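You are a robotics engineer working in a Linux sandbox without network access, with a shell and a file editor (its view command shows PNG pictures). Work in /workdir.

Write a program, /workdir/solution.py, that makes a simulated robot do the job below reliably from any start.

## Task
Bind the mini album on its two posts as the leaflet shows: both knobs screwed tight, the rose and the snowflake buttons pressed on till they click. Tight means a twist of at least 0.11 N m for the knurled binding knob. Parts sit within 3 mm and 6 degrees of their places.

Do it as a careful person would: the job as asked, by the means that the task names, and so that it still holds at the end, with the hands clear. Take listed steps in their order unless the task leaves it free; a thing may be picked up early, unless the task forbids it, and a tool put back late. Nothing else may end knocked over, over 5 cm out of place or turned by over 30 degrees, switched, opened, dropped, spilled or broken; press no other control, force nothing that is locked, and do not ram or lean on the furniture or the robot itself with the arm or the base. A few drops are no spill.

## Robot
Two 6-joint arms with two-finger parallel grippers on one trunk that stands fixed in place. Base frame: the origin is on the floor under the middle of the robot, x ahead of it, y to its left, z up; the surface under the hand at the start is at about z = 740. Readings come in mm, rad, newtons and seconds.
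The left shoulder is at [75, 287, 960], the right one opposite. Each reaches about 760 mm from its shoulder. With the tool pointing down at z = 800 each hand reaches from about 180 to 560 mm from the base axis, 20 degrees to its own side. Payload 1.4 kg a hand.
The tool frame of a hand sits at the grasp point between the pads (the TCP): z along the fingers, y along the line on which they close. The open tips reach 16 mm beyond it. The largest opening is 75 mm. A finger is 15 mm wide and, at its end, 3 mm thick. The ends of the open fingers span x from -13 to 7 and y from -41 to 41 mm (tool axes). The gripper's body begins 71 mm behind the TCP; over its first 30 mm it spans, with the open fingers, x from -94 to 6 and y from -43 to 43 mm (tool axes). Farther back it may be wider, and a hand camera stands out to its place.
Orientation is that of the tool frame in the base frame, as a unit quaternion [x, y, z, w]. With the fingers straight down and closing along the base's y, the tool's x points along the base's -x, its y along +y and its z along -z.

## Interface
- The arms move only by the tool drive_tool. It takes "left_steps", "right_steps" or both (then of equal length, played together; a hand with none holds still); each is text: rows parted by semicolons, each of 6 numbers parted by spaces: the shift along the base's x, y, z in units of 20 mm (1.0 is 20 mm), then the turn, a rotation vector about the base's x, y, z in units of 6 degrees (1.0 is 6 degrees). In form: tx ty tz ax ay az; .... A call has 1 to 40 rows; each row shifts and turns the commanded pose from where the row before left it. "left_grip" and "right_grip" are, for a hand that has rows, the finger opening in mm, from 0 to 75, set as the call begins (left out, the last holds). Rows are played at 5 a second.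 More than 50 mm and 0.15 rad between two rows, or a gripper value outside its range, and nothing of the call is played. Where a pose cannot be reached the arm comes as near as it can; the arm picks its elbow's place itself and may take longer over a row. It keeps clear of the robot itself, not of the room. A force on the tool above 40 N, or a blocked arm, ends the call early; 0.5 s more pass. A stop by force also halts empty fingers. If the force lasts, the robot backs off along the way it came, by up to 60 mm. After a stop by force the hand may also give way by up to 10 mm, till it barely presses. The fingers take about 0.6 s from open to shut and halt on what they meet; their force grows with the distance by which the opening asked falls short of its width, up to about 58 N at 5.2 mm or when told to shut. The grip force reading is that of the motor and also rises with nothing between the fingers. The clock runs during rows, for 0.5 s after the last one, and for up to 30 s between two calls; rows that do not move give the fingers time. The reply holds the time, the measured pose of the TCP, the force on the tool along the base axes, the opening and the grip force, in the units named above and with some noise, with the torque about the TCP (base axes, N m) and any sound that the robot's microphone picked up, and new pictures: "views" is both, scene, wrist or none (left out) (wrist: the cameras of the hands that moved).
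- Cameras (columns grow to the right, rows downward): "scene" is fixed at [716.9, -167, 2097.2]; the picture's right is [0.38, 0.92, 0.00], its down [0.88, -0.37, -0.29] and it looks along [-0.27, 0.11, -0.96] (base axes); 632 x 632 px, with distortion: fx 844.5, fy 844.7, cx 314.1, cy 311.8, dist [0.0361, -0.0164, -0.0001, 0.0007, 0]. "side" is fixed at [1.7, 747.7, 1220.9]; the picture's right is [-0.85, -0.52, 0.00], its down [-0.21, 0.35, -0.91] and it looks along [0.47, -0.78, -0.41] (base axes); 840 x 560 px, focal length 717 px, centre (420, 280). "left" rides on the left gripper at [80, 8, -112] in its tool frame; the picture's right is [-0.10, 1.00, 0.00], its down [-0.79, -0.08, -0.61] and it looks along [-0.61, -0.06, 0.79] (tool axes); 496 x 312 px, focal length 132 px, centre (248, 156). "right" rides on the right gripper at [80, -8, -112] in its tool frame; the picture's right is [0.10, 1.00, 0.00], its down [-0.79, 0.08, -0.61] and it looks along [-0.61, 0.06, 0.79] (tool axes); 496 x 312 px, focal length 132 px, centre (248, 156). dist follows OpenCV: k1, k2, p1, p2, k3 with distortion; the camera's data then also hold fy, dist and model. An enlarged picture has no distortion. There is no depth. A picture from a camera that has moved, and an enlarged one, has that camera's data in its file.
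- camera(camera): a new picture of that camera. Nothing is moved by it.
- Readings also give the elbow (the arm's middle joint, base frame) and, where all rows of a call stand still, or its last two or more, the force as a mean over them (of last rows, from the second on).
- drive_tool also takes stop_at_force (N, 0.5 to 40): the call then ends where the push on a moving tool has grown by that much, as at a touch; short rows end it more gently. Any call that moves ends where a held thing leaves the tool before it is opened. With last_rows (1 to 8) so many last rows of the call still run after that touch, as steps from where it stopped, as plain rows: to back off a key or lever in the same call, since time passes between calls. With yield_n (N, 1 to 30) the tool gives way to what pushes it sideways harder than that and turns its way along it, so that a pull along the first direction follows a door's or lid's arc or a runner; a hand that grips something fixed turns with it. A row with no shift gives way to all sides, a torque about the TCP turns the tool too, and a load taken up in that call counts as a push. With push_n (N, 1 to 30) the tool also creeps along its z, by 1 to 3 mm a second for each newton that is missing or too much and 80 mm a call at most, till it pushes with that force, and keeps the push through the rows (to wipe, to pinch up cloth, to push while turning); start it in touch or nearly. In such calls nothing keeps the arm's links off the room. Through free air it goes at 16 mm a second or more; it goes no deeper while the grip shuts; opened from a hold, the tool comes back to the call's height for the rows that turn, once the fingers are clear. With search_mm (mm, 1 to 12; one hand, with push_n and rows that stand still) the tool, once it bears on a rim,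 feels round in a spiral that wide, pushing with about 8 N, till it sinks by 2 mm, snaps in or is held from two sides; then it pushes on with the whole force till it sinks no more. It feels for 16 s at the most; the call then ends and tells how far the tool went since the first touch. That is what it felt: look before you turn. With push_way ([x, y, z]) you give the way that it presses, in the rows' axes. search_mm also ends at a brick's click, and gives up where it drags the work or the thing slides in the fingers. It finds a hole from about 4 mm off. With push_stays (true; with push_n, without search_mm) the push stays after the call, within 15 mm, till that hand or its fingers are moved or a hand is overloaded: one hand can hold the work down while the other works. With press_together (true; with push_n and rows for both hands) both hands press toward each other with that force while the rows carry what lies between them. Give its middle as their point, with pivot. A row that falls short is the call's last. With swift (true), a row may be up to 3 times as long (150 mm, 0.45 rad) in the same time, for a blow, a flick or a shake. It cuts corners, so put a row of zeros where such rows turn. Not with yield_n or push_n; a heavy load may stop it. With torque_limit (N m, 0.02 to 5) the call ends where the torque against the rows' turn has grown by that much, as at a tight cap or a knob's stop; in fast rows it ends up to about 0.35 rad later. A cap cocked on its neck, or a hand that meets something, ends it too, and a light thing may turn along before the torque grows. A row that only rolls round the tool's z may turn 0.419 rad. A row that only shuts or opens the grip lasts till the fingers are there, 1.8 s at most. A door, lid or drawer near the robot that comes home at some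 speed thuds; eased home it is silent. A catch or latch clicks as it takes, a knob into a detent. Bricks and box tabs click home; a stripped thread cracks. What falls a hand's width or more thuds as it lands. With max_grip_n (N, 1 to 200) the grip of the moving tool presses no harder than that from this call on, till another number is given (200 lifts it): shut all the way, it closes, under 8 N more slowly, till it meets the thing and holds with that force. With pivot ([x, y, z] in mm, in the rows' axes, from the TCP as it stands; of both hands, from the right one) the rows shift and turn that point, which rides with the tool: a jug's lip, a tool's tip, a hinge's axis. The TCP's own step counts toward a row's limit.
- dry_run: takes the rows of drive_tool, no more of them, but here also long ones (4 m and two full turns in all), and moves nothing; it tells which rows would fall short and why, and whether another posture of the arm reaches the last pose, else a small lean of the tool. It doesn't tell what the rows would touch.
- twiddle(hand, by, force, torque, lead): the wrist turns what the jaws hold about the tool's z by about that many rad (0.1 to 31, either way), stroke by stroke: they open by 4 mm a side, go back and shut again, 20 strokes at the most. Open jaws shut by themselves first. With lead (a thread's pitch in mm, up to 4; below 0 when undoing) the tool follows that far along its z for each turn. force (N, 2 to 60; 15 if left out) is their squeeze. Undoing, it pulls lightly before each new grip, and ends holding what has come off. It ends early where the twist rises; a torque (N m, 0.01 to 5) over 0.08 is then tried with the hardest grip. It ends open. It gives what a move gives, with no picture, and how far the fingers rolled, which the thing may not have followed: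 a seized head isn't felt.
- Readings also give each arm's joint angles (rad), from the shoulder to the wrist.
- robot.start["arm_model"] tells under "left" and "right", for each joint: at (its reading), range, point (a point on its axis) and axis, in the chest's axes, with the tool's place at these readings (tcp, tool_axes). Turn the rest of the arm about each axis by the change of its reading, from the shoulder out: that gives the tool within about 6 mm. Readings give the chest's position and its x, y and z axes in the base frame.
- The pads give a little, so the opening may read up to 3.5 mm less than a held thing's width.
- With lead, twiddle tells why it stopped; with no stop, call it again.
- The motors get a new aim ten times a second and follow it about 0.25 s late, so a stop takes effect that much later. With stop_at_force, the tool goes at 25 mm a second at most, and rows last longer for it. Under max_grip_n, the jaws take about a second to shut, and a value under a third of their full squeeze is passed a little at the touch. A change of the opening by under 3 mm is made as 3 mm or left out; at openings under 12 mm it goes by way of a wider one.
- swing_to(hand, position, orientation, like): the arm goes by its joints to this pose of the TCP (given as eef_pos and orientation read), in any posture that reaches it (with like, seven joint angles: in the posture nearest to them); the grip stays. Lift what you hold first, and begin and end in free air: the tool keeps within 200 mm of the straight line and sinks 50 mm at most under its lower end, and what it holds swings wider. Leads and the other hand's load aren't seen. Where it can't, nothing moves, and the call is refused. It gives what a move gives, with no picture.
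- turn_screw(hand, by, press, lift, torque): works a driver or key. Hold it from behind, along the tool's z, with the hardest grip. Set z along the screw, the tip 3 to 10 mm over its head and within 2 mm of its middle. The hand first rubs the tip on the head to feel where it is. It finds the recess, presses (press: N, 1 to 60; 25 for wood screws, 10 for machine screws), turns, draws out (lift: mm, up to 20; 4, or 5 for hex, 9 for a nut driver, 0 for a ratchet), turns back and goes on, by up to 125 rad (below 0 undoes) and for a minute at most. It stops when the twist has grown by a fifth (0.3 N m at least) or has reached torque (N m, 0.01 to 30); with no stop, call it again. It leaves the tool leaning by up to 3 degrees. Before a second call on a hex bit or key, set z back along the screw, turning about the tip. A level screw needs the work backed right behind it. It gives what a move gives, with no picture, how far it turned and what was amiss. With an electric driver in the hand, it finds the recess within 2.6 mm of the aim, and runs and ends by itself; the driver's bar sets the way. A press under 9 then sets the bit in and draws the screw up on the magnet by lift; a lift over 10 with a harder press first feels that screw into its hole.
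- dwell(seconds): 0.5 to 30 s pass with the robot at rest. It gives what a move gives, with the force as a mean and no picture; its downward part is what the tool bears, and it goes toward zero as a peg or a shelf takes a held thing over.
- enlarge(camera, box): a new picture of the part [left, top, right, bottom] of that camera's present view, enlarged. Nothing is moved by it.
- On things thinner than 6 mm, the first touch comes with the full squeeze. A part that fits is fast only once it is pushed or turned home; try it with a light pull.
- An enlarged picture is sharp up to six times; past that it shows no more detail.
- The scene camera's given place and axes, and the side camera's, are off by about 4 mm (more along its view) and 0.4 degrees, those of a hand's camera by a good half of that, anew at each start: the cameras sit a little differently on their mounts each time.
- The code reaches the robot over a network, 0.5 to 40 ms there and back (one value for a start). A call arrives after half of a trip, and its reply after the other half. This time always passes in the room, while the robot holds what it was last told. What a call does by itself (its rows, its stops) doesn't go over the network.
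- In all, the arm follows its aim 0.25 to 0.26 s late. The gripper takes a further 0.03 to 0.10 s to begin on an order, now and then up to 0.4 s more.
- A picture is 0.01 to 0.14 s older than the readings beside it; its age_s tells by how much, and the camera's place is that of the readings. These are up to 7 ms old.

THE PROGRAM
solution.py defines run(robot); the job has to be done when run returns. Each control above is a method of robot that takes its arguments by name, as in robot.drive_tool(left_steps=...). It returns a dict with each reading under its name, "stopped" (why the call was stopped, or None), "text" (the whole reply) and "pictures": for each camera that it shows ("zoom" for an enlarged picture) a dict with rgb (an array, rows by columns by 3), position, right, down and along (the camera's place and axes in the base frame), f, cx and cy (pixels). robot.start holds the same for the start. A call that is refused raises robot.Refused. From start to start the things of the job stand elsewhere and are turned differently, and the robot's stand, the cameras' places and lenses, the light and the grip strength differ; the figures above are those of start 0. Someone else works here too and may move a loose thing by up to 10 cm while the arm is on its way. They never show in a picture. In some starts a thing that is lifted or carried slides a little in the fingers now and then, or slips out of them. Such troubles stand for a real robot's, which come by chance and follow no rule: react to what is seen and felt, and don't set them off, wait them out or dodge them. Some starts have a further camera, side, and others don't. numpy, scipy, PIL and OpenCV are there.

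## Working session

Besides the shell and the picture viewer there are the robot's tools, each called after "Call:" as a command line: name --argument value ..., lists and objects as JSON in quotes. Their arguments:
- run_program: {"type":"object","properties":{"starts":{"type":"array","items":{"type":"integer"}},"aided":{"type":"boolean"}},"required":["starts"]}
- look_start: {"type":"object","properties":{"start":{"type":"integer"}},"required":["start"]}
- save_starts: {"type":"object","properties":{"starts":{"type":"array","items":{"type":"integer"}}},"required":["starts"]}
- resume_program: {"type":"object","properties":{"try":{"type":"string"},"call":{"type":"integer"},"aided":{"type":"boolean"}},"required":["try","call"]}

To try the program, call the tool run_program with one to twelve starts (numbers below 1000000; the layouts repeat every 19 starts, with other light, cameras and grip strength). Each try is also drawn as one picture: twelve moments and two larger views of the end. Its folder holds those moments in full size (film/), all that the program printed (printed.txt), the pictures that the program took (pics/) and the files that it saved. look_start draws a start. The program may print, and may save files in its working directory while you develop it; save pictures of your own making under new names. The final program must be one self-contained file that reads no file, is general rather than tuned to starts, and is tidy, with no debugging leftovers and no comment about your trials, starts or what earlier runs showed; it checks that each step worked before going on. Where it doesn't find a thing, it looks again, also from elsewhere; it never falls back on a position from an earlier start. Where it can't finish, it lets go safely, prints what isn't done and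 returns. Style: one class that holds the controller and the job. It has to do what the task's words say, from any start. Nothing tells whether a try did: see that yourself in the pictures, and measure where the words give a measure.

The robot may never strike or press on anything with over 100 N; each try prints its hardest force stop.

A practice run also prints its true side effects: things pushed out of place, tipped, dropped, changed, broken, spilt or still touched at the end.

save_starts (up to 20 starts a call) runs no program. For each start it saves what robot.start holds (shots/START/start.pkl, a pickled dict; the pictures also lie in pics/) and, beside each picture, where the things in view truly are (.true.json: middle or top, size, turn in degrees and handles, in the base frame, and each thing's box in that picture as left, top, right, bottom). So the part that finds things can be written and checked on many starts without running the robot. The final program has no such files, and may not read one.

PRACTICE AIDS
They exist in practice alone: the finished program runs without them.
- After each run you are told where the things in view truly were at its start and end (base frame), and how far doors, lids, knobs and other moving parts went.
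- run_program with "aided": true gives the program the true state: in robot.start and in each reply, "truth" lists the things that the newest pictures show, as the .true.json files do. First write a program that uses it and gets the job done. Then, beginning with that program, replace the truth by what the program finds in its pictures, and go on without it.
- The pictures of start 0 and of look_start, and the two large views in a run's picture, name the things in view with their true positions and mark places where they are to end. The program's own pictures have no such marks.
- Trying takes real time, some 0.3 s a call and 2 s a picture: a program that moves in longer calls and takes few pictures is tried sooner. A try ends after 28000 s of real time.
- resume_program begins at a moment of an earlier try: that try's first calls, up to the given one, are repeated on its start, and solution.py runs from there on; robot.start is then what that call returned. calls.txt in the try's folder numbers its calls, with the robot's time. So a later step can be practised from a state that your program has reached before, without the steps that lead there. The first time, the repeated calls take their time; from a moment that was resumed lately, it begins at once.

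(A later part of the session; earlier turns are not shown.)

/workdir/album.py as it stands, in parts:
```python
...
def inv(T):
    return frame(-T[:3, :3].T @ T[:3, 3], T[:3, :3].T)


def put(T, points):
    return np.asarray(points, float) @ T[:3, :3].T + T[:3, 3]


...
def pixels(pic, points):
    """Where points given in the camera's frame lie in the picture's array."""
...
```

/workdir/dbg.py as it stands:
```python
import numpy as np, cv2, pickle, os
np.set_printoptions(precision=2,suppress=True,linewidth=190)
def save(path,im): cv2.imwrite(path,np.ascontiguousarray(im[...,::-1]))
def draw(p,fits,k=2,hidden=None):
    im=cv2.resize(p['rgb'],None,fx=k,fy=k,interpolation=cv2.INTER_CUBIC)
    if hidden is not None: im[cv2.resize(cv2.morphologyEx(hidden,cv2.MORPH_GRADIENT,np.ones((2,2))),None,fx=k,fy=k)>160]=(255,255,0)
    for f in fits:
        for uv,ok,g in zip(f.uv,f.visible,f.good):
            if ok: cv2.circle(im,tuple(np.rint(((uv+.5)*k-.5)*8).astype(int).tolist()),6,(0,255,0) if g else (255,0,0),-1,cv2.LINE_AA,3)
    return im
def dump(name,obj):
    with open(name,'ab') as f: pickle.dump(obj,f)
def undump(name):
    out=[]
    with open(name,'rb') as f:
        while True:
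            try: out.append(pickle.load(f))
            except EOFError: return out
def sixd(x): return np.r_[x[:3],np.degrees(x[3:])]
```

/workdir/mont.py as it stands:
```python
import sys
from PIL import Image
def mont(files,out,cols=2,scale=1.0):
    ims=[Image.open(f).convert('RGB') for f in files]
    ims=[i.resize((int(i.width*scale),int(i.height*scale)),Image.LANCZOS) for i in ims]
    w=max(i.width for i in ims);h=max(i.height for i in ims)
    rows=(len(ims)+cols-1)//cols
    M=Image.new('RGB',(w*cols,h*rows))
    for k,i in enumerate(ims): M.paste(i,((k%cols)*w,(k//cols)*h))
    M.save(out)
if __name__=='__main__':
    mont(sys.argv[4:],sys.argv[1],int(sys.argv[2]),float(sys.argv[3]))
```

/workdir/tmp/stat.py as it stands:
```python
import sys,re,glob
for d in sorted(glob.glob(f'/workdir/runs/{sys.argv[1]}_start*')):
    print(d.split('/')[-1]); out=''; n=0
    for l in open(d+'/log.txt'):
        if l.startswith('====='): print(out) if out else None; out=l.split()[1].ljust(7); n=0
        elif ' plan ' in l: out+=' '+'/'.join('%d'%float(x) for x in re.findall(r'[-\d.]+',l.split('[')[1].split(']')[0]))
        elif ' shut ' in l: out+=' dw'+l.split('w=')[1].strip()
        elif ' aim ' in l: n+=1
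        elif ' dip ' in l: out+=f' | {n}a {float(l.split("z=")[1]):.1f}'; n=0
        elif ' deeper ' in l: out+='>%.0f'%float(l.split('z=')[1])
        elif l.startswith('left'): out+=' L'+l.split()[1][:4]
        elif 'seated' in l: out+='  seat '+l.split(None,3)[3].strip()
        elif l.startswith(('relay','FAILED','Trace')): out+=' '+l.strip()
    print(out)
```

Call:
run_program --starts '[1,7,0,14,17,3]' --aided true

```text
start 1: the program ran to its end; ended at 820 s after 482 calls; force stops 0; side effects: alb spacer0 is still touched; picture: runs/015_start1/film.png
truly, at the start (base frame, mm): purple album page middle [504.0, 192.0, 755.0], turned -94.0 degrees; spacer strip middle [465.0, -275.0, 754.0], turned -89.0 degrees; teal album page middle [619.0, 47.0, 755.0], turned -93.0 degrees; spacer strip middle [511.0, -275.0, 754.0], turned -92.0 degrees; white album page middle [447.0, 47.0, 755.0], turned -89.0 degrees; spacer strip middle [557.0, -275.0, 754.0], turned -90.0 degrees; red album page middle [590.0, 183.0, 755.0], turned -97.0 degrees; spacer strip middle [603.0, -275.0, 754.0], turned -88.0 degrees; green album page middle [419.0, 201.0, 755.0], turned -93.0 degrees; spacer strip middle [649.0, -275.0, 754.0], turned -91.0 degrees; album front cover middle [536.0, 47.0, 756.0], turned -92.0 degrees; knurled binding knob middle [645.0, -123.0, 747.0], turned 35.0 degrees; knurled binding knob middle [374.0, -291.0, 747.0], turned -24.0 degrees; paper rose middle [354.0, 64.0, 747.0], turned 139.0 degrees; snowflake button middle [455.0, -363.0, 744.0], turned 87.0 degrees; snowflake button middle [417.0, -240.0, 744.0], turned -58.0 degrees
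truly, at the end (base frame, mm): purple album page middle [537.0, -106.0, 758.0], turned -90.0 degrees; spacer strip middle [558.0, -104.0, 813.0], turned -90.0 degrees; teal album page middle [537.0, -105.0, 765.0], turned -90.0 degrees; spacer strip middle [558.0, -105.0, 777.0], turned -90.0 degrees; white album page middle [503.0, 31.0, 755.0], turned -88.0 degrees; spacer strip middle [558.0, -105.0, 770.0], turned -90.0 degrees; red album page middle [537.0, -105.0, 773.0], turned -90.0 degrees; spacer strip middle [558.0, -105.0, 766.0], turned -90.0 degrees; green album page middle [563.0, 5.0, 762.0], turned -94.0 degrees; spacer strip middle [557.0, -105.0, 759.0], turned -90.0 degrees; album front cover middle [568.0, 34.0, 756.0], turned -90.0 degrees; knurled binding knob middle [645.0, -123.0, 747.0], turned 35.0 degrees; knurled binding knob middle [374.0, -291.0, 747.0], turned -24.0 degrees; paper rose middle [354.0, 64.0, 747.0], turned 139.0 degrees; snowflake button middle [455.0, -363.0, 744.0], turned 87.0 degrees; snowflake button middle [417.0, -240.0, 744.0], turned -58.0 degrees

start 7: the program ran to its end; ended at 644 s after 392 calls; force stops 0; side effects: none; picture: runs/015_start7/film.png
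truly, at the start (base frame, mm): purple album page middle [515.0, 284.0, 755.0], turned -90.0 degrees; spacer strip middle [468.0, -201.0, 754.0], turned -84.0 degrees; teal album page middle [621.0, 144.0, 755.0], turned -97.0 degrees; spacer strip middle [514.0, -196.0, 754.0], turned -87.0 degrees; white album page middle [450.0, 156.0, 755.0], turned -93.0 degrees; spacer strip middle [559.0, -192.0, 754.0], turned -85.0 degrees; red album page middle [601.0, 281.0, 755.0], turned -93.0 degrees; spacer strip middle [605.0, -188.0, 754.0], turned -83.0 degrees; green album page middle [429.0, 288.0, 755.0], turned -89.0 degrees; spacer strip middle [651.0, -183.0, 754.0], turned -86.0 degrees; album front cover middle [539.0, 150.0, 756.0], turned -96.0 degrees; knurled binding knob middle [458.0, -75.0, 747.0], turned -177.0 degrees; knurled binding knob middle [342.0, -112.0, 747.0], turned -44.0 degrees; paper rose middle [348.0, 13.0, 747.0], turned -111.0 degrees; snowflake button middle [400.0, 50.0, 744.0], turned 124.0 degrees; snowflake button middle [394.0, -240.0, 744.0], turned 173.0 degrees
truly, at the end (base frame, mm): purple album page middle [536.0, -6.0, 758.0], turned -90.0 degrees; spacer strip middle [557.0, -5.0, 784.0], turned -90.0 degrees; teal album page middle [536.0, -5.0, 764.0], turned -90.0 degrees; spacer strip middle [556.0, -5.0, 778.0], turned -90.0 degrees; white album page middle [536.0, -5.0, 771.0], turned -90.0 degrees; spacer strip middle [557.0, -5.0, 772.0], turned -90.0 degrees; red album page middle [535.0, -5.0, 777.0], turned -90.0 degrees; spacer strip middle [556.0, -5.0, 765.0], turned -90.0 degrees; green album page middle [535.0, -5.0, 783.0], turned -90.0 degrees; spacer strip middle [656.0, -183.0, 754.0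], turned -86.0 degrees; album front cover middle [540.0, -5.0, 790.0], turned -90.0 degrees; knurled binding knob middle [458.0, -75.0, 747.0], turned -177.0 degrees; knurled binding knob middle [342.0, -112.0, 747.0], turned -44.0 degrees; paper rose middle [348.0, 13.0, 747.0], turned -111.0 degrees; snowflake button middle [400.0, 50.0, 744.0], turned 124.0 degrees; snowflake button middle [394.0, -240.0, 744.0], turned 173.0 degrees

start 0: the program ran to its end; ended at 659 s after 404 calls; force stops 0; side effects: none; picture: runs/015_start0/film.png
truly, at the start (base frame, mm): purple album page middle [407.0, 263.0, 755.0], turned -84.0 degrees; spacer strip middle [403.0, -206.0, 754.0], turned -110.0 degrees; teal album page middle [500.0, 128.0, 755.0], turned -89.0 degrees; spacer strip middle [446.0, -223.0, 754.0], turned -113.0 degrees; white album page middle [328.0, 116.0, 755.0], turned -85.0 degrees; spacer strip middle [489.0, -240.0, 754.0], turned -111.0 degrees; red album page middle [493.0, 270.0, 755.0], turned -87.0 degrees; spacer strip middle [532.0, -256.0, 754.0], turned -109.0 degrees; green album page middle [322.0, 256.0, 755.0], turned -83.0 degrees; spacer strip middle [574.0, -273.0, 754.0], turned -112.0 degrees; album front cover middle [417.0, 122.0, 756.0], turned -88.0 degrees; knurled binding knob middle [327.0, -149.0, 747.0], turned -83.0 degrees; knurled binding knob middle [343.0, -311.0, 747.0], turned -51.0 degrees; paper rose middle [405.0, -123.0, 747.0], turned -93.0 degrees; snowflake button middle [616.0, -42.0, 744.0], turned -57.0 degrees; snowflake button middle [399.0, -69.0, 744.0], turned -17.0 degrees
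truly, at the end (base frame, mm): purple album page middle [486.0, -55.0, 758.0], turned -90.0 degrees; spacer strip middle [506.0, -56.0, 784.0], turned -90.0 degrees; teal album page middle [486.0, -55.0, 764.0], turned -90.0 degrees; spacer strip middle [506.0, -55.0, 778.0], turned -90.0 degrees; white album page middle [486.0, -56.0, 771.0], turned -90.0 degrees; spacer strip middle [507.0, -56.0, 772.0], turned -90.0 degrees; red album page middle [486.0, -55.0, 777.0], turned -90.0 degrees; spacer strip middle [506.0, -56.0, 765.0], turned -90.0 degrees; green album page middle [486.0, -56.0, 783.0], turned -90.0 degrees; spacer strip middle [506.0, -55.0, 759.0], turned -90.0 degrees; album front cover middle [490.0, -56.0, 790.0], turned -90.0 degrees; knurled binding knob middle [327.0, -149.0, 747.0], turned -83.0 degrees; knurled binding knob middle [343.0, -311.0, 747.0], turned -51.0 degrees; paper rose middle [405.0, -123.0, 747.0], turned -93.0 degrees; snowflake button middle [616.0, -42.0, 744.0], turned -57.0 degrees; snowflake button middle [399.0, -69.0, 744.0], turned -17.0 degrees

start 14: the program ran to its end; ended at 534 s after 321 calls; force stops 0; side effects: none; picture: runs/015_start14/film.png
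truly, at the start (base frame, mm): purple album page middle [561.0, 190.0, 755.0], turned -83.0 degrees; spacer strip middle [365.0, -275.0, 754.0], turned -89.0 degrees; teal album page middle [519.0, 47.0, 755.0], turned -93.0 degrees; spacer strip middle [411.0, -275.0, 754.0], turned -92.0 degrees; white album page middle [347.0, 47.0, 755.0], turned -89.0 degrees; spacer strip middle [457.0, -275.0, 754.0], turned -90.0 degrees; red album page middle [646.0, 198.0, 755.0], turned -86.0 degrees; spacer strip middle [503.0, -275.0, 754.0], turned -88.0 degrees; green album page middle [475.0, 182.0, 755.0], turned -82.0 degrees; spacer strip middle [549.0, -275.0, 754.0], turned -91.0 degrees; album front cover middle [436.0, 47.0, 756.0], turned -92.0 degrees; knurled binding knob middle [563.0, -137.0, 747.0], turned -156.0 degrees; knurled binding knob middle [516.0, -157.0, 747.0], turned 22.0 degrees; paper rose middle [329.0, -390.0, 747.0], turned 115.0 degrees; snowflake button middle [539.0, -369.0, 744.0], turned 114.0 degrees; snowflake button middle [336.0, -192.0, 744.0], turned 76.0 degrees
truly, at the end (base frame, mm): purple album page middle [436.0, -105.0, 758.0], turned -90.0 degrees; spacer strip middle [456.0, -104.0, 790.0], turned -90.0 degrees; teal album page middle [435.0, -105.0, 764.0], turned -90.0 degrees; spacer strip middle [456.0, -105.0, 778.0], turned -90.0 degrees; white album page middle [435.0, -104.0, 771.0], turned -90.0 degrees; spacer strip middle [456.0, -105.0, 772.0], turned -90.0 degrees; red album page middle [436.0, -105.0, 777.0], turned -90.0 degrees; spacer strip middle [456.0, -104.0, 765.0], turned -90.0 degrees; green album page middle [435.0, -104.0, 783.0], turned -90.0 degrees; spacer strip middle [456.0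, -105.0, 759.0], turned -90.0 degrees; album front cover middle [438.0, 31.0, 756.0], turned -104.0 degrees; knurled binding knob middle [552.0, -143.0, 747.0], turned -175.0 degrees; knurled binding knob middle [516.0, -157.0, 747.0], turned 22.0 degrees; paper rose middle [329.0, -390.0, 747.0], turned 115.0 degrees; snowflake button middle [539.0, -369.0, 744.0], turned 114.0 degrees; snowflake button middle [336.0, -192.0, 744.0], turned 76.0 degrees

start 17: the program ran to its end; ended at 502 s after 301 calls; force stops 0; side effects: alb spacer2 is still touched; picture: runs/015_start17/film.png
truly, at the start (base frame, mm): purple album page middle [538.0, 361.0, 755.0], turned -87.0 degrees; spacer strip middle [381.0, -117.0, 754.0], turned -91.0 degrees; teal album page middle [559.0, 210.0, 755.0], turned -89.0 degrees; spacer strip middle [427.0, -119.0, 754.0], turned -94.0 degrees; white album page middle [387.0, 199.0, 755.0], turned -85.0 degrees; spacer strip middle [473.0, -120.0, 754.0], turned -92.0 degrees; red album page middle [624.0, 363.0, 755.0], turned -90.0 degrees; spacer strip middle [519.0, -121.0, 754.0], turned -90.0 degrees; green album page middle [452.0, 360.0, 755.0], turned -86.0 degrees; spacer strip middle [565.0, -123.0, 754.0], turned -93.0 degrees; album front cover middle [476.0, 205.0, 756.0], turned -88.0 degrees; knurled binding knob middle [473.0, -252.0, 747.0], turned -40.0 degrees; knurled binding knob middle [295.0, -154.0, 747.0], turned 35.0 degrees; paper rose middle [317.0, 98.0, 747.0], turned 139.0 degrees; snowflake button middle [576.0, -5.0, 744.0], turned 66.0 degrees; snowflake button middle [389.0, 82.0, 744.0], turned -61.0 degrees
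truly, at the end (base frame, mm): purple album page middle [486.0, 45.0, 758.0], turned -90.0 degrees; spacer strip middle [381.0, -117.0, 754.0], turned -91.0 degrees; teal album page middle [486.0, 45.0, 765.0], turned -90.0 degrees; spacer strip middle [427.0, -119.0, 754.0], turned -94.0 degrees; white album page middle [487.0, 45.0, 781.0], turned -90.0 degrees; spacer strip middle [508.0, 44.0, 810.0], turned -90.0 degrees; red album page middle [624.0, 363.0, 755.0], turned -90.0 degrees; spacer strip middle [506.0, 46.0, 766.0], turned -90.0 degrees; green album page middle [452.0, 360.0, 755.0], turned -86.0 degrees; spacer strip middle [506.0, 46.0, 759.0], turned -90.0 degrees; album front cover middle [476.0, 205.0, 756.0], turned -88.0 degrees; knurled binding knob middle [473.0, -252.0, 747.0], turned -40.0 degrees; knurled binding knob middle [295.0, -154.0, 747.0], turned 35.0 degrees; paper rose middle [317.0, 98.0, 747.0], turned 139.0 degrees; snowflake button middle [576.0, -5.0, 744.0], turned 66.0 degrees; snowflake button middle [389.0, 82.0, 744.0], turned -61.0 degrees

start 3: the program ran to its end; ended at 755 s after 458 calls; force stops 0; side effects: none; picture: runs/015_start3/film.png
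truly, at the start (base frame, mm): purple album page middle [402.0, 284.0, 755.0], turned -85.0 degrees; spacer strip middle [309.0, -213.0, 754.0], turned -79.0 degrees; teal album page middle [505.0, 152.0, 755.0], turned -93.0 degrees; spacer strip middle [354.0, -204.0, 754.0], turned -82.0 degrees; white album page middle [333.0, 150.0, 755.0], turned -89.0 degrees; spacer strip middle [400.0, -196.0, 754.0], turned -80.0 degrees; red album page middle [488.0, 288.0, 755.0], turned -88.0 degrees; spacer strip middle [445.0, -188.0, 754.0], turned -78.0 degrees; green album page middle [316.0, 280.0, 755.0], turned -84.0 degrees; spacer strip middle [490.0, -179.0, 754.0], turned -81.0 degrees; album front cover middle [422.0, 151.0, 756.0], turned -92.0 degrees; knurled binding knob middle [549.0, -297.0, 747.0], turned 147.0 degrees; knurled binding knob middle [263.0, -90.0, 747.0], turned 63.0 degrees; paper rose middle [317.0, 59.0, 747.0], turned 142.0 degrees; snowflake button middle [550.0, -91.0, 744.0], turned -45.0 degrees; snowflake button middle [310.0, -81.0, 744.0], turned 43.0 degrees
truly, at the end (base frame, mm): purple album page middle [437.0, -5.0, 758.0], turned -90.0 degrees; spacer strip middle [457.0, -4.0, 784.0], turned -90.0 degrees; teal album page middle [437.0, -4.0, 764.0], turned -90.0 degrees; spacer strip middle [457.0, -4.0, 778.0], turned -90.0 degrees; white album page middle [437.0, -4.0, 771.0], turned -90.0 degrees; spacer strip middle [457.0, -5.0, 772.0], turned -90.0 degrees; red album page middle [437.0, -4.0, 777.0], turned -90.0 degrees; spacer strip middle [457.0, -4.0, 765.0], turned -90.0 degrees; green album page middle [436.0, -4.0, 783.0], turned -90.0 degrees; spacer strip middle [457.0, -5.0, 759.0], turned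 -90.0 degrees; album front cover middle [440.0, -5.0, 790.0], turned -90.0 degrees; knurled binding knob middle [549.0, -297.0, 747.0], turned 147.0 degrees; knurled binding knob middle [263.0, -90.0, 747.0], turned 63.0 degrees; paper rose middle [317.0, 59.0, 747.0], turned 142.0 degrees; snowflake button middle [550.0, -91.0, 744.0], turned -45.0 degrees; snowflake button middle [310.0, -81.0, 744.0], turned 43.0 degrees
```

```bash
cd /workdir && python tmp/stat.py 015
```

```text
015_start0
purple  30/8/0 dw-1.06 | 3a -5.7>-10>-11>-9>-15>-32 L2.38  seat 0.83 97 [-0.93  0.26 -0.32 -0.27 -0.23  0.24]
spacer  25/0/0 dw-1.0 | 3a -3.0>-10>-17>-33 L1.99  seat 0.96 85 [-0.75 -0.47  0.39  0.02  0.21 -0.18]
teal    30/8/0 dw-1.26 | 1a -3.6>-10>-16>-31 L1.04  seat 0.90 125 [ 0.01  0.78 -0.26 -0.15 -0.52  0.14]
spacer  25/0/0 dw-1.1 | 2a -2.9>-10>-18>-28 L-0.0  seat 0.94 78 [-0.66 -0.38  0.25 -0.13  0.18 -0.02]
white   30/8/0 dw-1.09 | 4a -1.2 | 2a -1.4 | 2a -1.2 | 5a -2.1>-2>-9>-10>-10>-9>-10 L14.3  seat 0.32 30 [ 0.51  0.33 -0.2   0.03 -0.13 -0.28]
spacer  25/0/0 dw-1.0 | 1a -1.0 | 5a -0.8 | 0a -1.2 | 1a -2.6>-9>-10>-10>-10>-10 L11.9  seat 0.43 27 [ 0.02  0.06  0.12  0.01  0.2  -0.08]
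red     30/8/0 dw-1.26 | 3a -1.6 | 4a -0.3 | 3a -1.2 | 3a -1.6 | 1a -0.8 | 1a -1.5 | 6a -3.5>-9>-14>-18 L0.49  seat 0.94 126 [ 0.14  0.5  -0.66 -0.24 -0.34  0.19]
spacer  25/0/0 dw-1.0 | 1a -5.3>-10>-10>-13 L1.99  seat 0.66 35 [-0.59 -0.45 -0.33 -0.19 -0.04  0.41]
green   30/8/0 dw-1.26 | 2a -3.4>-9>-11 L0.99  seat 0.91 110 [-0.43 -0.73 -1.11 -0.26 -0.39 -0.12]
spacer  25/0/0 dw-1.0 | 1a -1.2 | 7a -1.2 | 2a -2.0>-8 L0.94  seat 0.82 56 [-0.79 -0.12  0.63  0.16 -0.12 -0.29]
cover   30/8/0 dw-1.26 | 2a -4.0 L1.61  seat 0.91 106 [ 0.09 -0.5  -1.33 -0.24 -0.18  0.05]
015_start1
purple  30/24/0 dw-1.35 | 2a 0.2 | 3a 1.1 | 2a -0.0 | 2a -4.6>-8>-8>-10>-12 L20.7  seat 0.89 104 [-0.08 -0.41  0.77 -0.12 -0.47  0.34]
spacer  20/16/0 dw-0.98 | 4a -0.7 | 1a -4.5>-12>-21>-29 L0.88  seat 0.94 71 [-0.87 -0.04  0.31  0.11 -0.06  0.17]
teal    30/24/0 dw-1.35 | 5a -3.7>-9>-9>-10>-16>-26>-23>-25>-26 L4.07  seat 0.91 113 [ 0.22  0.4  -0.4  -0.19 -0.29  0.07]
spacer  20/8/0 dw-1.2 | 2a -1.1 | 1a -4.8>-13>-25 L0.68  seat 0.96 73 [-0.77 -0.56  0.31  0.02 -0.06 -0.13]
white   30/20/0 dw-23.79 | 2a -0.5 | 5a -0.6 | 1a -5.6>-13>-23 L0.28  seat 0.22 19 [ 0.3   0.04 -0.25  0.15  0.98 -0.04]
spacer  25/6/0 dw-1.13 | 6a -0.9 | 0a -7.7>-16>-18 L1.94  seat 0.91 60 [ 0.87 -0.3  -0.94  0.24 -0.05 -0.04]
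red     30/24/0 dw-1.35 | 0a -0.5 | 4a -4.4>-6>-9>-15 L2.46  seat 0.46 47 [-0.65 -0.04 -0.35  0.09  0.55  0.49]
spacer  25/6/0 dw-1.43 | 3a -1.0 | 2a -0.9 | 3a -0.9 | 6a -7.4>-10>-10>-9>-10 L3.60  seat 0.91 60 [ 0.48 -0.43 -0.77  0.04 -0.09 -0.19]
green   30/24/0 dw-18.45 | 3a -8.1>-11 L-0.1  seat 0.16 8 [-0.27  0.13 -0.08  0.   -0.35  0.17]
spacer  25/6/0 dw-1.13 | 2a -0.8 | 5a -0.7 | 1a -0.7 | 5a -0.3 | 2a -0.2 | 3a -0.4 | 6a -0.5 | 4a -0.5 | 8a -0.3 | 5a -0.2 | 3a -0.7 | 9a 0.3 | 1a -0.3 | 2a -0.3 LNone FAILED
015_start14
purple  25/3/0 dw-1.06 | 2a -1.5 | 2a -3.4>-13>-32>-31>-29>-31 L4.55  seat 0.83 97 [-0.68 -0.48  0.29 -0.21 -0.32  0.11]
spacer  20/0/0 dw-0.8 | 1a -4.1>-13>-33 L1.80  seat 0.97 83 [-0.93 -0.99  0.25 -0.09  0.15 -0.07]
teal    25/3/0 dw-1.06 | 8a -5.7>-10>-11>-10>-11>-14 L19.2  seat 0.91 122 [ 0.84  0.4  -0.08  0.08 -0.34  0.11]
spacer  20/0/0 dw-1.1 | 1a -6.7>-17>-28 L-0.1  seat 0.94 77 [-0.56 -0.45  0.5  -0.22  0.24 -0.06]
white   25/3/0 dw-1.25 | 3a -4.9>-10>-10>-10>-13>-24>-24 L2.36  seat 0.85 100 [ 1.05 -0.01 -0.31  0.53 -0.55 -0.02]
spacer  20/0/0 dw-1.1 | 2a -4.8>-10>-16>-21 L0.71  seat 0.50 30 [-0.01 -0.68 -0.42  0.02  0.06  1.01]
red     25/12/0 dw-1.3 | 3a -5.7>-10>-9>-9>-10 L11.8  seat 0.85 99 [ 1.27 -0.41 -0.54  0.18 -0.01  0.05]
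spacer  20/0/0 dw-1.1 | 5a -3.2>-9>-10>-12>-14 L0.81  seat 0.94 81 [ 0.35 -0.2  -0.12 -0.11  0.11  0.14]
green   25/3/0 dw-1.06 | 6a -0.6 | 2a -3.7>-9>-10>-9>-10>-10 L4.30  seat 0.83 83 [ 0.75 -0.1  -0.92  0.46 -0.24  0.32]
spacer  20/0/0 dw-0.8 | 1a -2.6>-7 L1.96  seat 0.40 29 [-0.7   0.13  0.31  0.01 -0.07  0.25]
cover   25/3/0 dw-50.06 | 2a -3.1>-8 L-0.2  seat 0.21 14 [-0.23 -0.13 -0.06  0.07  0.04 -0.14]
015_start17
purple  20/0/0 dw-1.0 | 5a -4.9>-9>-10>-15>-34>-34>-34>-34 L4.57  seat 0.91 105 [-0.8   0.05  0.07 -0.11 -0.33  0.16]
spacer  25/12/0 dw-1.18 | 3a -5.0>-10>-10>-10>-11>-14 L17.2  seat 0.94 97 [ 0.29 -0.5   0.09 -0.06  0.01 -0.05]
teal    20/0/0 dw-1.0 | 3a -1.2 | 2a -0.9 | 2a -3.5>-11>-16>-31>-33 L1.49  seat 0.91 118 [ 0.57  0.54  0.04  0.12 -0.52 -0.22]
spacer  25/12/0 dw-1.18 | 2a -4.4>-9>-10>-9>-9>-13 L11.8  seat 0.68 53 [-0.43  0.17  0.24 -0.17  0.03  0.44]
white   20/0/0 dw-0.9 | 1a -5.5>-10>-11>-10>-10>-10 L17.7  seat 0.23 23 [-0.47  0.16 -0.05 -0.   -0.38  0.01]
spacer  25/12/0 dw-1.18 | 3a -1.0 | 4a -0.4 | 4a -0.4 | 4a -0.4 | 4a -0.6 | 2a -2.2>-2>-2 | 6a -2.3>-3>-3 | 3a -4.3>-4>-5 | 3a -0.4 | 1a -0.1 | 1a -0.3 | 4a -0.1 | 1a -0.1 | 1a -0.0 LNone FAILED
015_start3
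purple  20/0/0 dw-1.0 | 3a -4.2>-9>-10>-9>-9>-8 L30.3  seat 0.22 18 [-0.98  0.18  0.02 -0.02 -0.27 -0.73]
spacer  20/0/0 dw-1.2 | 5a -5.6>-10>-10>-10>-10>-14 L20.4  seat 0.96 83 [-0.81 -0.5  -0.39 -0.08 -0.06 -0.06]
teal    20/0/0 dw-1.0 | 2a -4.6>-13>-33 L1.55  seat 0.89 89 [ 0.49  1.13  0.26  0.13 -0.42  0.08]
spacer  20/0/0 dw-1.2 | 4a -0.9 | 6a -0.5 | 2a -2.3>-9>-10>-10>-10>-10 L18.1  seat 0.97 76 [ 0.76  0.13  0.36 -0.26  0.41  0.03]
white   20/0/0 dw-1.0 | 9a -0.1 | 3a -0.3 | 6a -0.4 | 7a -0.2 | 4a -0.7 | 4a -1.2 | 6a -1.2 | 1a -1.1 | 3a -6.1>-9>-10>-10>-9 L18.8  seat 0.26 21 [-0.56 -0.19  0.49 -0.09  0.32 -0.08]
spacer  20/0/0 dw-0.9 | 1a -1.4 | 2a -1.4 | 2a -4.0>-10>-11>-10>-10>-14 L7.90  seat 0.95 83 [-0.17  0.24 -0.55  0.07  0.36 -0.01]
red     20/0/0 dw-1.0 | 2a -1.1 | 1a -1.0 | 0a -1.7 | 0a -6.5>-10>-10>-10>-11 L10.9  seat 0.88 89 [ 1.14  0.33 -0.68  0.09 -0.03 -0.01]
spacer  20/0/0 dw-0.9 | 3a -4.5>-10>-11>-10>-10>-10 L4.71  seat 0.79 68 [ 0.33  0.04 -0.33 -0.14  0.01 -0.19]
green   20/0/0 dw-1.0 | 3a -4.9>-9>-11>-8>-8>-9 L5.66  seat 0.40 35 [ 0.75 -0.03  0.42  0.06 -0.46  0.25]
spacer  20/0/0 dw-0.9 | 5a -1.6 | 5a -3.4>-10 L-1.0  seat 0.82 60 [-0.7   0.11 -0.19 -0.39 -0.11 -0.04]
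cover   20/0/0 dw-1.0 | 2a -1.3 | 5a -3.0>-7 L1.81  seat 0.93 70 [ 0.08  0.52 -1.27  0.17 -0.17  0.05]
015_start7
purple  30/8/0 dw-0.96 | 3a -4.7>-10>-10>-9>-11>-13 L21.0  seat 0.80 91 [ 0.52  0.75  0.48 -0.28 -0.25  0.12]
spacer  20/16/0 dw-16.48 | 2a -3.9>-11>-17>-31 L-0.8  seat 0.82 41 [-0.23  0.47 -0.48 -0.08 -0.17 -0.12]
teal    20/12/0 dw-1.2 | 5a -4.9>-10>-11>-11>-18>-33 L1.86  seat 0.84 111 [-0.69  0.47 -0.15  0.28  0.33 -0.17]
spacer  25/12/0 dw-1.38 | 0a -0.7 | 0a -6.5>-17>-25 L-0.7  seat 0.92 79 [-0.84 -0.23 -0.13  0.19  0.16  0.36]
white   25/8/0 dw-1.19 | 4a -2.2>-14>-24 L-0.2  seat 0.83 113 [-0.6   1.    0.05 -0.01 -0.79 -0.08]
spacer  25/12/0 dw-1.38 | 1a -2.5>-12>-18 L0.18  seat 0.91 66 [-0.28 -0.15  0.25 -0.13 -0.26  0.03]
red     30/8/0 dw-1.06 | 3a -1.3 | 3a -4.8>-9>-11>-11>-16>-16>-17 L2.05  seat 0.91 93 [ 0.38 -0.03 -0.64 -0.09 -0.26  0.02]
spacer  25/12/0 dw-1.38 | 6a -1.5 | 3a -0.8 | 1a -0.9 | 5a -0.6 | 1a -0.4 | 1a -6.4>-9 L2.14  seat 0.82 65 [-0.58 -0.68  0.04 -0.17 -0.07  0.16]
green   30/8/0 dw-1.06 | 7a -1.3 | 4a -1.6 | 5a -4.0>-14 L-1.4  seat 0.88 82 [ 0.61 -0.3  -0.86 -0.27 -0.    0.08]
spacer  25/12/0 dw-1.38 | 3a -1.1 | 4a -0.8 | 3a -0.9 | 2a -5.9 L-0.8  seat 0.92 83 [-0.63 -0.27 -0.32 -0.39 -0.31 -0.03]
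cover   30/8/0 dw-1.26 | 4a -5.1 L0.47  seat 0.80 73 [-0.14  0.03 -1.48  0.11 -0.75  0.29]
```

```bash
cd /workdir && grep -n "deeper" runs/015_start3/log.txt | head -40; python - <<'EOF'
from devbase import *
L=undump('runs/015_start3/log.pkl')
print(len(L),[ (e['n'],e['tag']) for e in L if e['tag']=='seated'])
ims=[]
for e in L:
    if e['tag']=='seated': ims.append(e['pic']['rgb'])
im=np.vstack([np.hstack(ims[i:i+3]) for i in (0,3,6)])
save('tmp/a.png',im)
EOF
```

```text
26:   deeper offset=[ 0.46  0.82 -9.28] goal=-11.21 z=-9.28
27:   deeper offset=[ 0.45  0.31 -9.69] goal=-16.28 z=-9.69
28:   deeper offset=[ 1.35  0.52 -9.44] goal=-16.69 z=-9.44
29:   deeper offset=[ 1.67  0.54 -9.35] goal=-16.44 z=-9.35
30:   deeper offset=[ 1.9  -0.3  -8.16] goal=-16.35 z=-8.16
49:   deeper offset=[ 0.34  0.68 -9.86] goal=-12.56 z=-9.86
50:   deeper offset=[  0.57   0.8  -10.13] goal=-16.86 z=-10.13
51:   deeper offset=[  0.35   0.41 -10.42] goal=-17.13 z=-10.42
52:   deeper offset=[  1.01   0.86 -10.34] goal=-17.42 z=-10.34
53:   deeper offset=[ -0.59  -0.25 -14.08] goal=-17.34 z=-14.08
69:   deeper offset=[ -0.24  -0.03 -12.75] goal=-11.6 z=-12.75
70:   deeper offset=[  0.19   0.   -32.94] goal=-34.5 z=-32.94
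102:   deeper offset=[ 0.68  1.4  -9.3 ] goal=-9.29 z=-9.3
103:   deeper offset=[ 1.22  0.96 -9.91] goal=-16.3 z=-9.91
104:   deeper offset=[ 0.99  0.87 -9.99] goal=-16.91 z=-9.99
105:   deeper offset=[  0.96   1.02 -10.07] goal=-16.99 z=-10.07
106:   deeper offset=[ 0.5   1.32 -9.89] goal=-17.07 z=-9.89
187:   deeper offset=[ 1.26 -1.15 -9.43] goal=-13.08 z=-9.43
188:   deeper offset=[ 1.3  -0.88 -9.57] goal=-16.43 z=-9.57
189:   deeper offset=[ 1.14 -0.66 -9.72] goal=-16.57 z=-9.72
190:   deeper offset=[ 1.5  -0.84 -9.19] goal=-16.72 z=-9.19
215:   deeper offset=[ 1.34  0.35 -9.89] goal=-11.01 z=-9.89
216:   deeper offset=[  1.61   0.49 -10.79] goal=-16.89 z=-10.79
217:   deeper offset=[  1.64   0.28 -10.23] goal=-17.79 z=-10.23
218:   deeper offset=[  1.48   0.54 -10.1 ] goal=-17.23 z=-10.1
219:   deeper offset=[  0.46  -0.01 -13.59] goal=-17.1 z=-13.59
245:   deeper offset=[  1.94  -0.68 -10.19] goal=-13.52 z=-10.19
246:   deeper offset=[  1.87  -0.17 -10.41] goal=-17.19 z=-10.41
247:   deeper offset=[  1.94  -0.21 -10.41] goal=-17.41 z=-10.41
248:   deeper offset=[  1.64  -0.51 -10.54] goal=-17.41 z=-10.54
265:   deeper offset=[  0.41   0.11 -10.04] goal=-11.48 z=-10.04
266:   deeper offset=[  0.63   0.03 -10.77] goal=-15.0 z=-10.77
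267:   deeper offset=[  0.99   0.1  -10.47] goal=-15.0 z=-10.47
268:   deeper offset=[  1.3    0.07 -10.39] goal=-15.0 z=-10.39
269:   deeper offset=[  1.2    0.26 -10.29] goal=-15.0 z=-10.29
286:   deeper offset=[ 1.09 -0.71 -9.47] goal=-11.93 z=-9.47
287:   deeper offset=[  0.78  -1.15 -10.87] goal=-15.0 z=-10.87
288:   deeper offset=[ 0.85  1.11 -8.18] goal=-15.0 z=-8.18
289:   deeper offset=[ 2.11  2.26 -8.41] goal=-15.0 z=-8.41
290:   deeper offset=[ 2.59  1.69 -9.34] goal=-15.0 z=-9.34
123 [(19, 'seated'), (26, 'seated'), (33, 'seated'), (44, 'seated'), (67, 'seated'), (78, 'seated'), (91, 'seated'), (98, 'seated'), (105, 'seated'), (114, 'seated'), (123, 'seated')]
```

View /workdir/tmp/a.png

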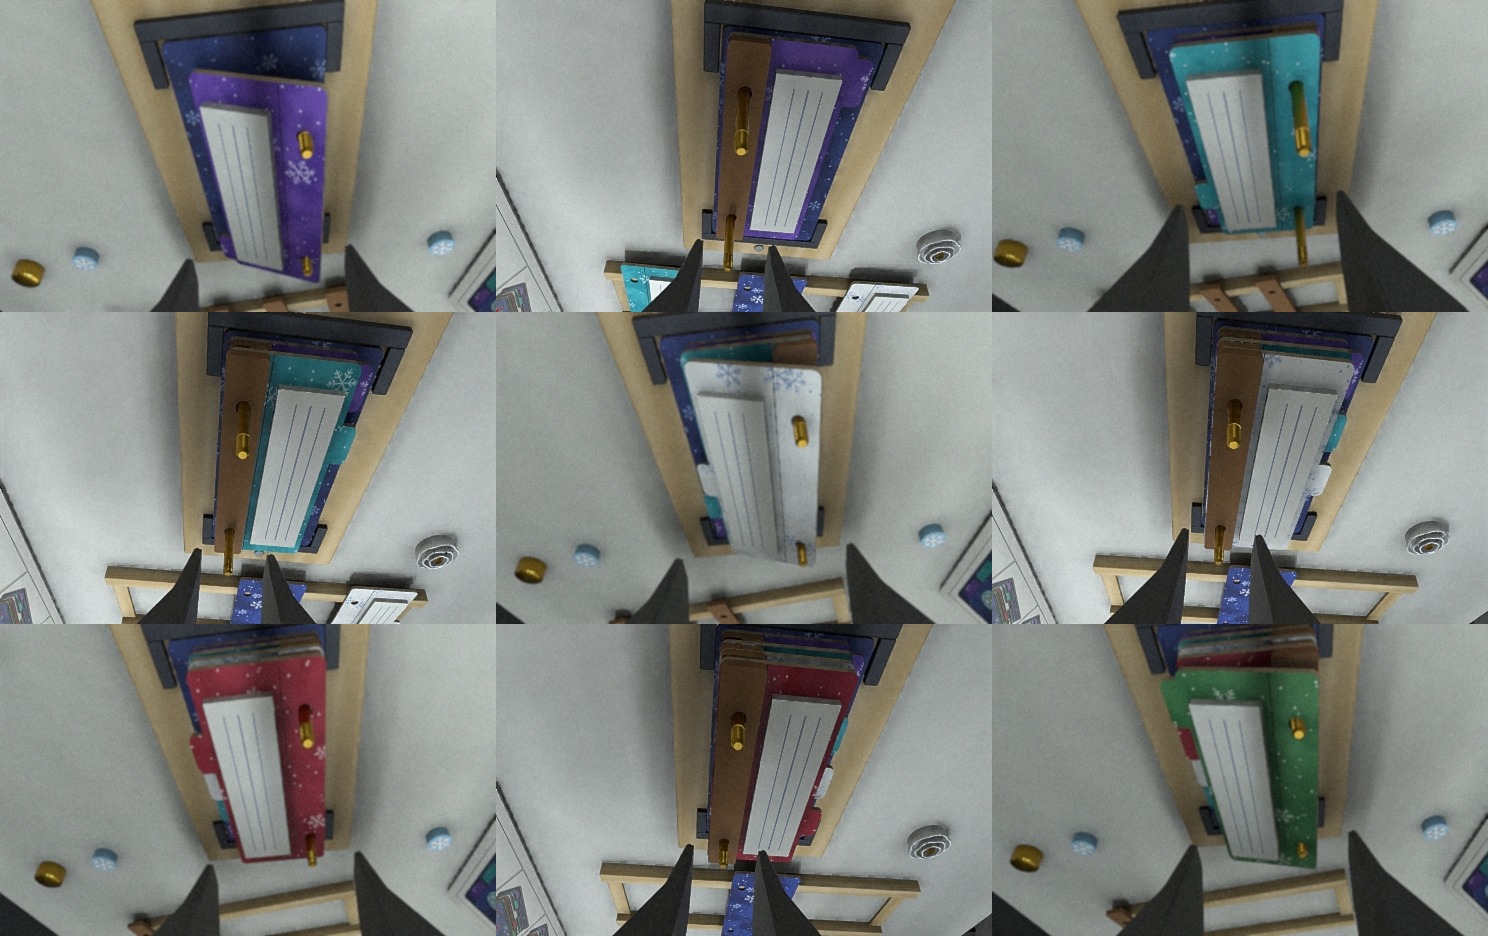

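```bash
cd /workdir && python - <<'EOF'
from devbase import *
L=undump('runs/015_start3/log.pkl')
ims=[]
for e in L:
    if e['tag']=='seated' and e['n'] in (26,33,44,78):
        uv=pixels(e['pic'],put(inv(e['tool']@e['arm'].mount)@e['jig'],[(20.5,36*e['arm'].side,32)]))[0].astype(int)
        c=e['pic']['rgb'][max(0,uv[1]-55):uv[1]+45,uv[0]-25:uv[0]+25]
        ims.append(cv2.resize(c,(350,700),interpolation=cv2.INTER_CUBIC))
save('tmp/a.png',np.hstack(ims))
EOF
```

```text
(no output)
```

View /workdir/tmp/a.png

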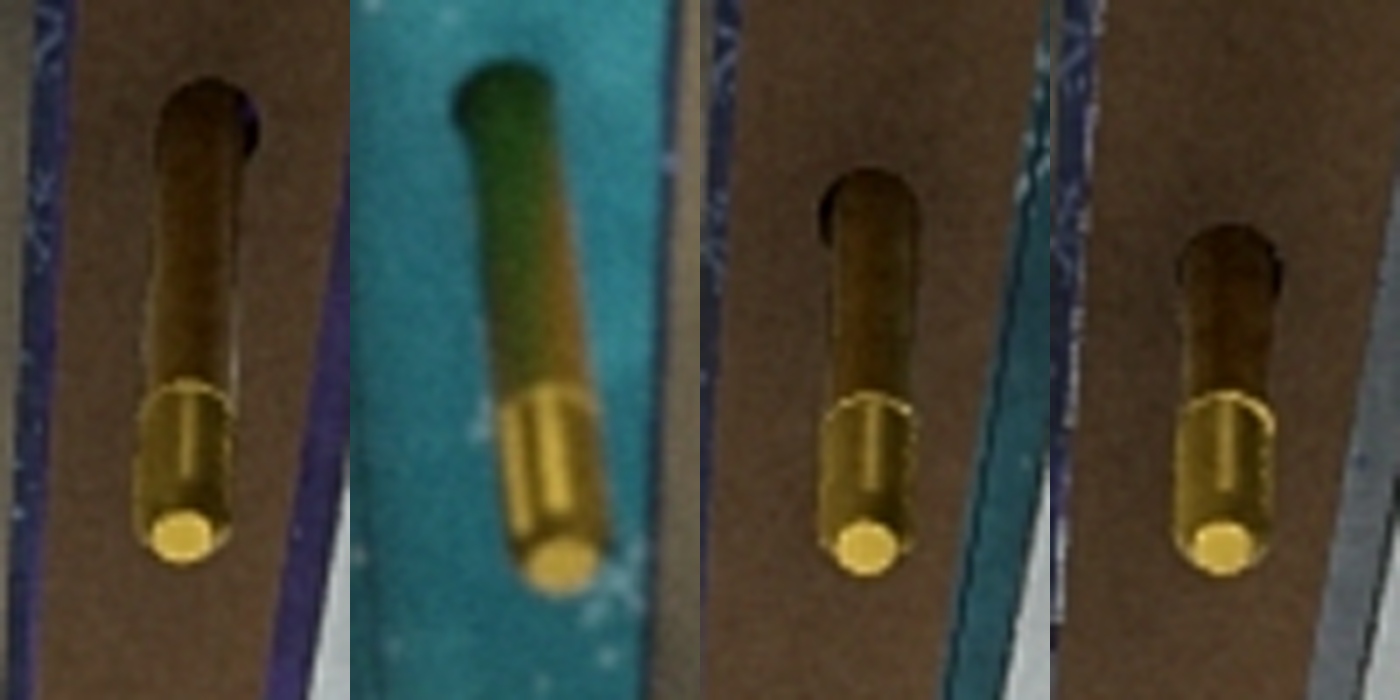

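```bash
cd /workdir && sed -n '/def thread/,$p' tmp/sheets_v1.py | head -70; grep -h -A3 "deeper" runs/012_start0/log.txt | grep -v "aim\|^--" | head -50
```

```text
   deeper miss=[ 0.11 -1.97  4.34 -0.29 -0.4  -0.12] z=-8.5
lowered t=99.9 err [-0.18 -1.7  25.54 -0.52 -0.45 -0.04] F [-0.5  2.4 11.1] w 49.0 28.2 
[19] held left 0.84 92 [-0.02  0.1   0.1   0.34 -0.    0.01]
[20] jig left 0.79 66 [-1.72 -0.28 -1.8   0.28  0.53 -0.3 ]
   deeper miss=[-0.47 -1.55  3.72  0.08  0.06 -0.03] z=-9.27
lowered t=162.1 err [-0.15 -0.11  1.61 -0.16  0.03  0.07] F [-0.6 -0.9  1.7] w 14.9 28.9 
[35] held right 0.86 38 [ 0.11 -1.03  0.76 -0.3   0.3  -0.01]
[36] jig right 0.85 62 [ 0.28  0.14  0.21 -0.26  0.03  0.13]
   deeper miss=[ 0.66 -0.35 -1.78 -0.11 -0.08 -0.2 ] z=-14.73
lowered t=199.5 err [ 1.67 -0.7   3.74 -0.39 -0.37  0.07] F [-0.8 -0.8  0.2] w 49.0 28.3 
[45] held left 0.86 98 [-0.03  0.19  0.17 -0.03  0.1  -0.04]
[46] jig left 0.86 60 [ 0.8   0.18 -0.63  0.15  0.3  -0.14]
   deeper miss=[-0.9   0.12  3.14 -0.19  0.31  0.08] z=-9.88
lowered t=253.0 err [ 0.07  0.93  2.2   0.11 -0.07  0.05] F [ 0.  -0.7  0.7] w 14.9 28.5 
[58] held right 0.85 40 [ 0.26 -2.21  1.82 -1.04 -0.01  0.02]
[59] jig right 0.90 56 [ 0.3  -0.14  0.21 -0.21 -0.    0.17]
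   deeper miss=[ 0.35 -0.36  1.92 -0.13 -0.23 -0.07] z=-10.97
lowered t=285.4 err [ 1.46 -0.4   5.84 -0.08 -0.27 -0.1 ] F [-0.2 -0.2  1.2] w 55.9 27.3 
[68] held left 0.76 94 [-0.02  0.07  0.05  0.01  0.07 -0.06]
[69] jig left 0.88 56 [ 0.59  0.47 -0.    0.13  0.34 -0.17]
   deeper miss=[ 0.17  1.16  3.02  0.15 -0.38  0.29] z=-9.97
lowered t=327.1 err [ 0.3   1.35  8.95  0.18 -0.41  0.49] F [-1.3 -0.8  4.2] w 14.9 27.8 
[78] held right 0.63 32 [-0.07 -0.36  0.99  0.47 -0.56 -0.6 ]
[79] jig right 0.94 56 [-0.38  0.16 -1.19 -0.26  0.08  0.18]
   deeper miss=[ 1.17  0.18  3.46  0.07  0.02 -0.06] z=-9.55
lowered t=394.7 err [ 0.96 -0.25  7.72 -0.03 -0.32 -0.01] F [ 2.6 -0.9  0. ] w 49.0 28.2 
[97] held left 0.85 93 [ 0.    0.06 -0.02  0.07  0.04 -0.01]
[98] jig left 0.88 62 [-0.06  0.3  -0.29  0.13  0.1  -0.04]
   deeper miss=[-0.2   0.25  0.47  0.02  0.28  0.01] z=-12.52
stay t=464.1 err [0. 0. 0. 0. 0. 0.] F [3.7 1.4 0.2] w 15.1 27.9 
[113] held right 0.87 34 [ 0.07 -0.79  0.73 -0.23  0.12  0.  ]
[114] jig right 0.94 56 [ 0.4  -0.52 -1.59 -1.48 -0.38 -0.13]
   deeper miss=[ 7.02 -5.1  10.9  -1.29 -2.28 -0.1 ] z=-1.25
[132] jig left 0.19 19 [-1.22 -2.08 -1.86 -1.6   1.18  1.3 ]
[133] held left 0.90 98 [-0.   -0.14 -0.08  0.06  0.06 -0.01]
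[134] jig left 0.87 56 [ 2.43 -1.85  0.19  0.08  0.08  0.  ]
   deeper miss=[ 4.44 -2.35  4.78 -1.01 -1.72 -0.14] z=-7.58
stay t=598.0 err [0. 0. 0. 0. 0. 0.] F [-4.9  3.1 -0.9] w 49.0 28.9 
[138] held left 0.82 85 [-0.    0.07  0.17  1.06 -0.36 -0.03]
[139] jig left 0.26 33 [-1.39 -0.08  4.02  1.27  1.35 -1.03]
   deeper miss=[ 0.14  0.18  2.75  0.05 -0.25 -0.03] z=-10.24
stay t=633.0 err [0. 0. 0. 0. 0. 0.] F [2.  1.6 3.4] w 14.9 27.8 
[148] held right 0.85 41 [-0.05 -0.62  0.53 -0.79  0.32  0.02]
[149] jig right 0.94 52 [ 0.27 -0.21 -1.72 -1.48 -0.31 -0.09]
   deeper miss=[ 0.05 -0.7   4.7   0.05  0.12 -0.03] z=-8.34
stay t=683.7 err [0. 0. 0. 0. 0. 0.] F [ 2.2 -1.7  1.4] w 49.0 28.1 
[164] held left 0.95 91 [0.01 0.17 0.06 0.07 0.06 0.01]
[165] jig left 0.86 57 [ 0.21 -0.66 -0.3   0.08 -0.02 -0.03]
```

```bash
cd /workdir && sed -n '/===== spacer/,$p' runs/015_start17/log.txt | tail -110 | grep -v " aim " | cut -c1-150
```

```text
[48] held left 0.85 111 [-0.06 -0.06  0.08 -0.15  0.1  -0.1 ]
[49] jig left 0.91 59 [-0.03  0.08  0.39  0.31  0.5  -0.19]
   dip miss=[-0.39  0.07 -0.   -0.06 -0.02 -0.08] z=-5.53
   deeper offset=[ 1.07 -0.35 -9.71] goal=-12.53 z=-9.71
   deeper offset=[  1.41  -0.31 -10.51] goal=-16.71 z=-10.51
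   deeper offset=[  1.34  -0.62 -10.41] goal=-17.51 z=-10.41
   deeper offset=[  1.49  -0.35 -10.43] goal=-17.41 z=-10.43
   deeper offset=[  1.54  -0.46 -10.23] goal=-17.43 z=-10.23
left 17.770452685261375
[50] jig left 0.94 68 [ 0.1  -0.11 -0.19  0.02  0.15 -0.06]
[51] seated left 0.23 23 [-0.47  0.16 -0.05 -0.   -0.38  0.01]
===== spacer t=306
[52] spacer right 0.99 121 [ 1.14 -0.75  0.2  -0.2  -0.    0.26]
   plan leans=[25. 12.  0.] cost=4.0 bends=[1.75 0.94] release=26.93
[53] spacer right 0.98 96 [ 1.05  0.55  0.19  0.02 -0.31 -0.  ]
   down miss=[-1.54 -1.68 -1.39 -0.02  0.37  0.21]
   shut miss=[ 1.27 -1.28 -1.54 -0.02 -0.35  0.2 ] w=-1.18
[54] held right 0.97 67 [-0.06  0.31  0.59 -0.11 -0.29  0.12]
[55] held right 0.97 66 [-0.02  0.01 -0.   -0.    0.19  0.01]
[56] jig right 0.90 68 [ 0.09 -0.2  -0.03 -0.2   0.4   0.21]
   dip miss=[ 0.3   0.14 -0.    0.03 -0.11  0.05] z=-1.02
[57] held right 0.99 67 [ 0.01  0.    0.   -0.   -0.21 -0.02]
[58] jig right 0.90 67 [ 0.1   0.47 -1.03 -0.19  0.42  0.15]
   dip miss=[ 0.09 -0.77 -0.    0.05  0.05 -0.15] z=-0.36
[59] held right 0.97 67 [ 0.03 -0.01 -0.03  0.04 -0.15  0.  ]
[60] jig right 0.90 67 [-0.8   0.6  -0.11 -0.22  0.4   0.29]
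   dip miss=[ 0.17 -0.64 -0.    0.23 -0.42  0.19] z=-0.41
[61] held right 0.92 64 [-0.04  0.02  0.04  0.03  0.1   0.  ]
[62] jig right 0.89 67 [-0.06  0.1  -0.32 -0.2   0.29  0.15]
   dip miss=[ 0.16  0.75 -0.    0.4  -0.56 -0.15] z=-0.4
[63] held right 0.99 69 [-0.01  0.01  0.01  0.11 -0.11  0.01]
[64] jig right 0.89 66 [ 0.39 -0.63 -0.59 -0.22  0.38  0.04]
   dip miss=[-0.41 -0.11 -0.    0.29 -0.27  0.18] z=-0.56
[65] held right 0.99 66 [ 0.03 -0.   -0.    0.03  0.03  0.01]
[66] jig right 0.90 68 [-0.52  0.56 -0.41 -0.22  0.39  0.16]
   dip miss=[ 0.11 -0.32 -0.    0.46 -0.58 -0.2 ] z=-2.24
   deeper offset=[ 0.29  0.81 -2.45] goal=-9.24 z=-2.45
   deeper offset=[ 0.63  0.51 -2.41] goal=-9.45 z=-2.41
[67] held right 0.99 70 [ 0.02 -0.   -0.02  0.02 -0.26  0.01]
[68] jig right 0.91 68 [ 0.44 -0.28 -0.05 -0.26  0.24 -0.03]
   dip miss=[ 0.28  0.21 -0.    0.44 -0.42 -0.08] z=-2.29
   deeper offset=[ 0.38  0.47 -2.99] goal=-9.29 z=-2.99
   deeper offset=[ 0.09  1.17 -3.39] goal=-9.99 z=-3.39
[69] held right 0.97 64 [-0.06  0.01  0.   -0.01  1.1  -0.  ]
[70] jig right 0.89 68 [-0.26  0.26 -0.14 -0.14  0.23  0.12]
   dip miss=[ 0.05 -0.17 -0.   -0.08 -0.73 -0.13] z=-4.29
   deeper offset=[ 0.04 -0.72 -4.49] goal=-11.29 z=-4.49
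   deeper offset=[ 0.21 -0.38 -4.94] goal=-11.49 z=-4.94
[71] held right 0.98 69 [ 0.05 -0.   -0.01  0.02 -0.95  0.01]
[72] jig right 0.91 66 [ 0.09 -0.32 -0.1  -0.18  0.29  0.03]
   dip miss=[-0.2  -0.61 -0.    0.43 -0.16 -0.13] z=-0.41
[73] held right 0.99 67 [-0.02  0.01  0.01 -0.02  0.08 -0.01]
[74] jig right 0.90 68 [ 0.06  0.19 -0.18 -0.16  0.24  0.17]
   dip miss=[ 0.44 -0.19 -0.    0.24 -0.3   0.05] z=-0.13
[75] held right 0.99 73 [ 0.02  0.   -0.01 -0.01 -0.14  0.01]
[76] jig right 0.91 66 [ 0.14 -0.5  -0.43 -0.23  0.25  0.05]
   dip miss=[-0.52 -0.21  0.    0.4  -0.07  0.05] z=-0.28
[77] held right 0.99 71 [ 0.01  0.01  0.    0.09 -0.15  0.  ]
[78] jig right 0.90 67 [-0.44  0.2  -0.53 -0.17  0.25  0.1 ]
   dip miss=[-0.73 -0.29  0.   -0.25 -0.08 -0.2 ] z=-0.1
[79] held right 0.98 71 [-0.   -0.   -0.02 -0.22 -0.07 -0.  ]
[80] jig right 0.89 68 [ 0.33 -0.38  0.16 -0.11  0.16  0.03]
   dip miss=[ 0.45 -0.08  0.   -0.05 -0.1   0.02] z=-0.14
[81] held right 0.96 63 [-0.07  0.02  0.01 -0.03  0.93 -0.01]
[82] jig right 0.90 68 [ 0.59 -0.19 -0.19 -0.12  0.18  0.02]
   dip miss=[-0.58 -0.09  0.   -0.18 -0.34 -0.19] z=-0.02
left None
FAILED
```

```bash
cd /workdir && python mont.py tmp/a.png 3 0.6 runs/015_start17/d051_seated.jpg runs/015_start17/d056_jig.jpg runs/015_start17/d079_held.jpg runs/015_start17/d080_jig.jpg runs/015_start17/d054_held.jpg runs/015_start17/d070_jig.jpg
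```

```text
(no output)
```

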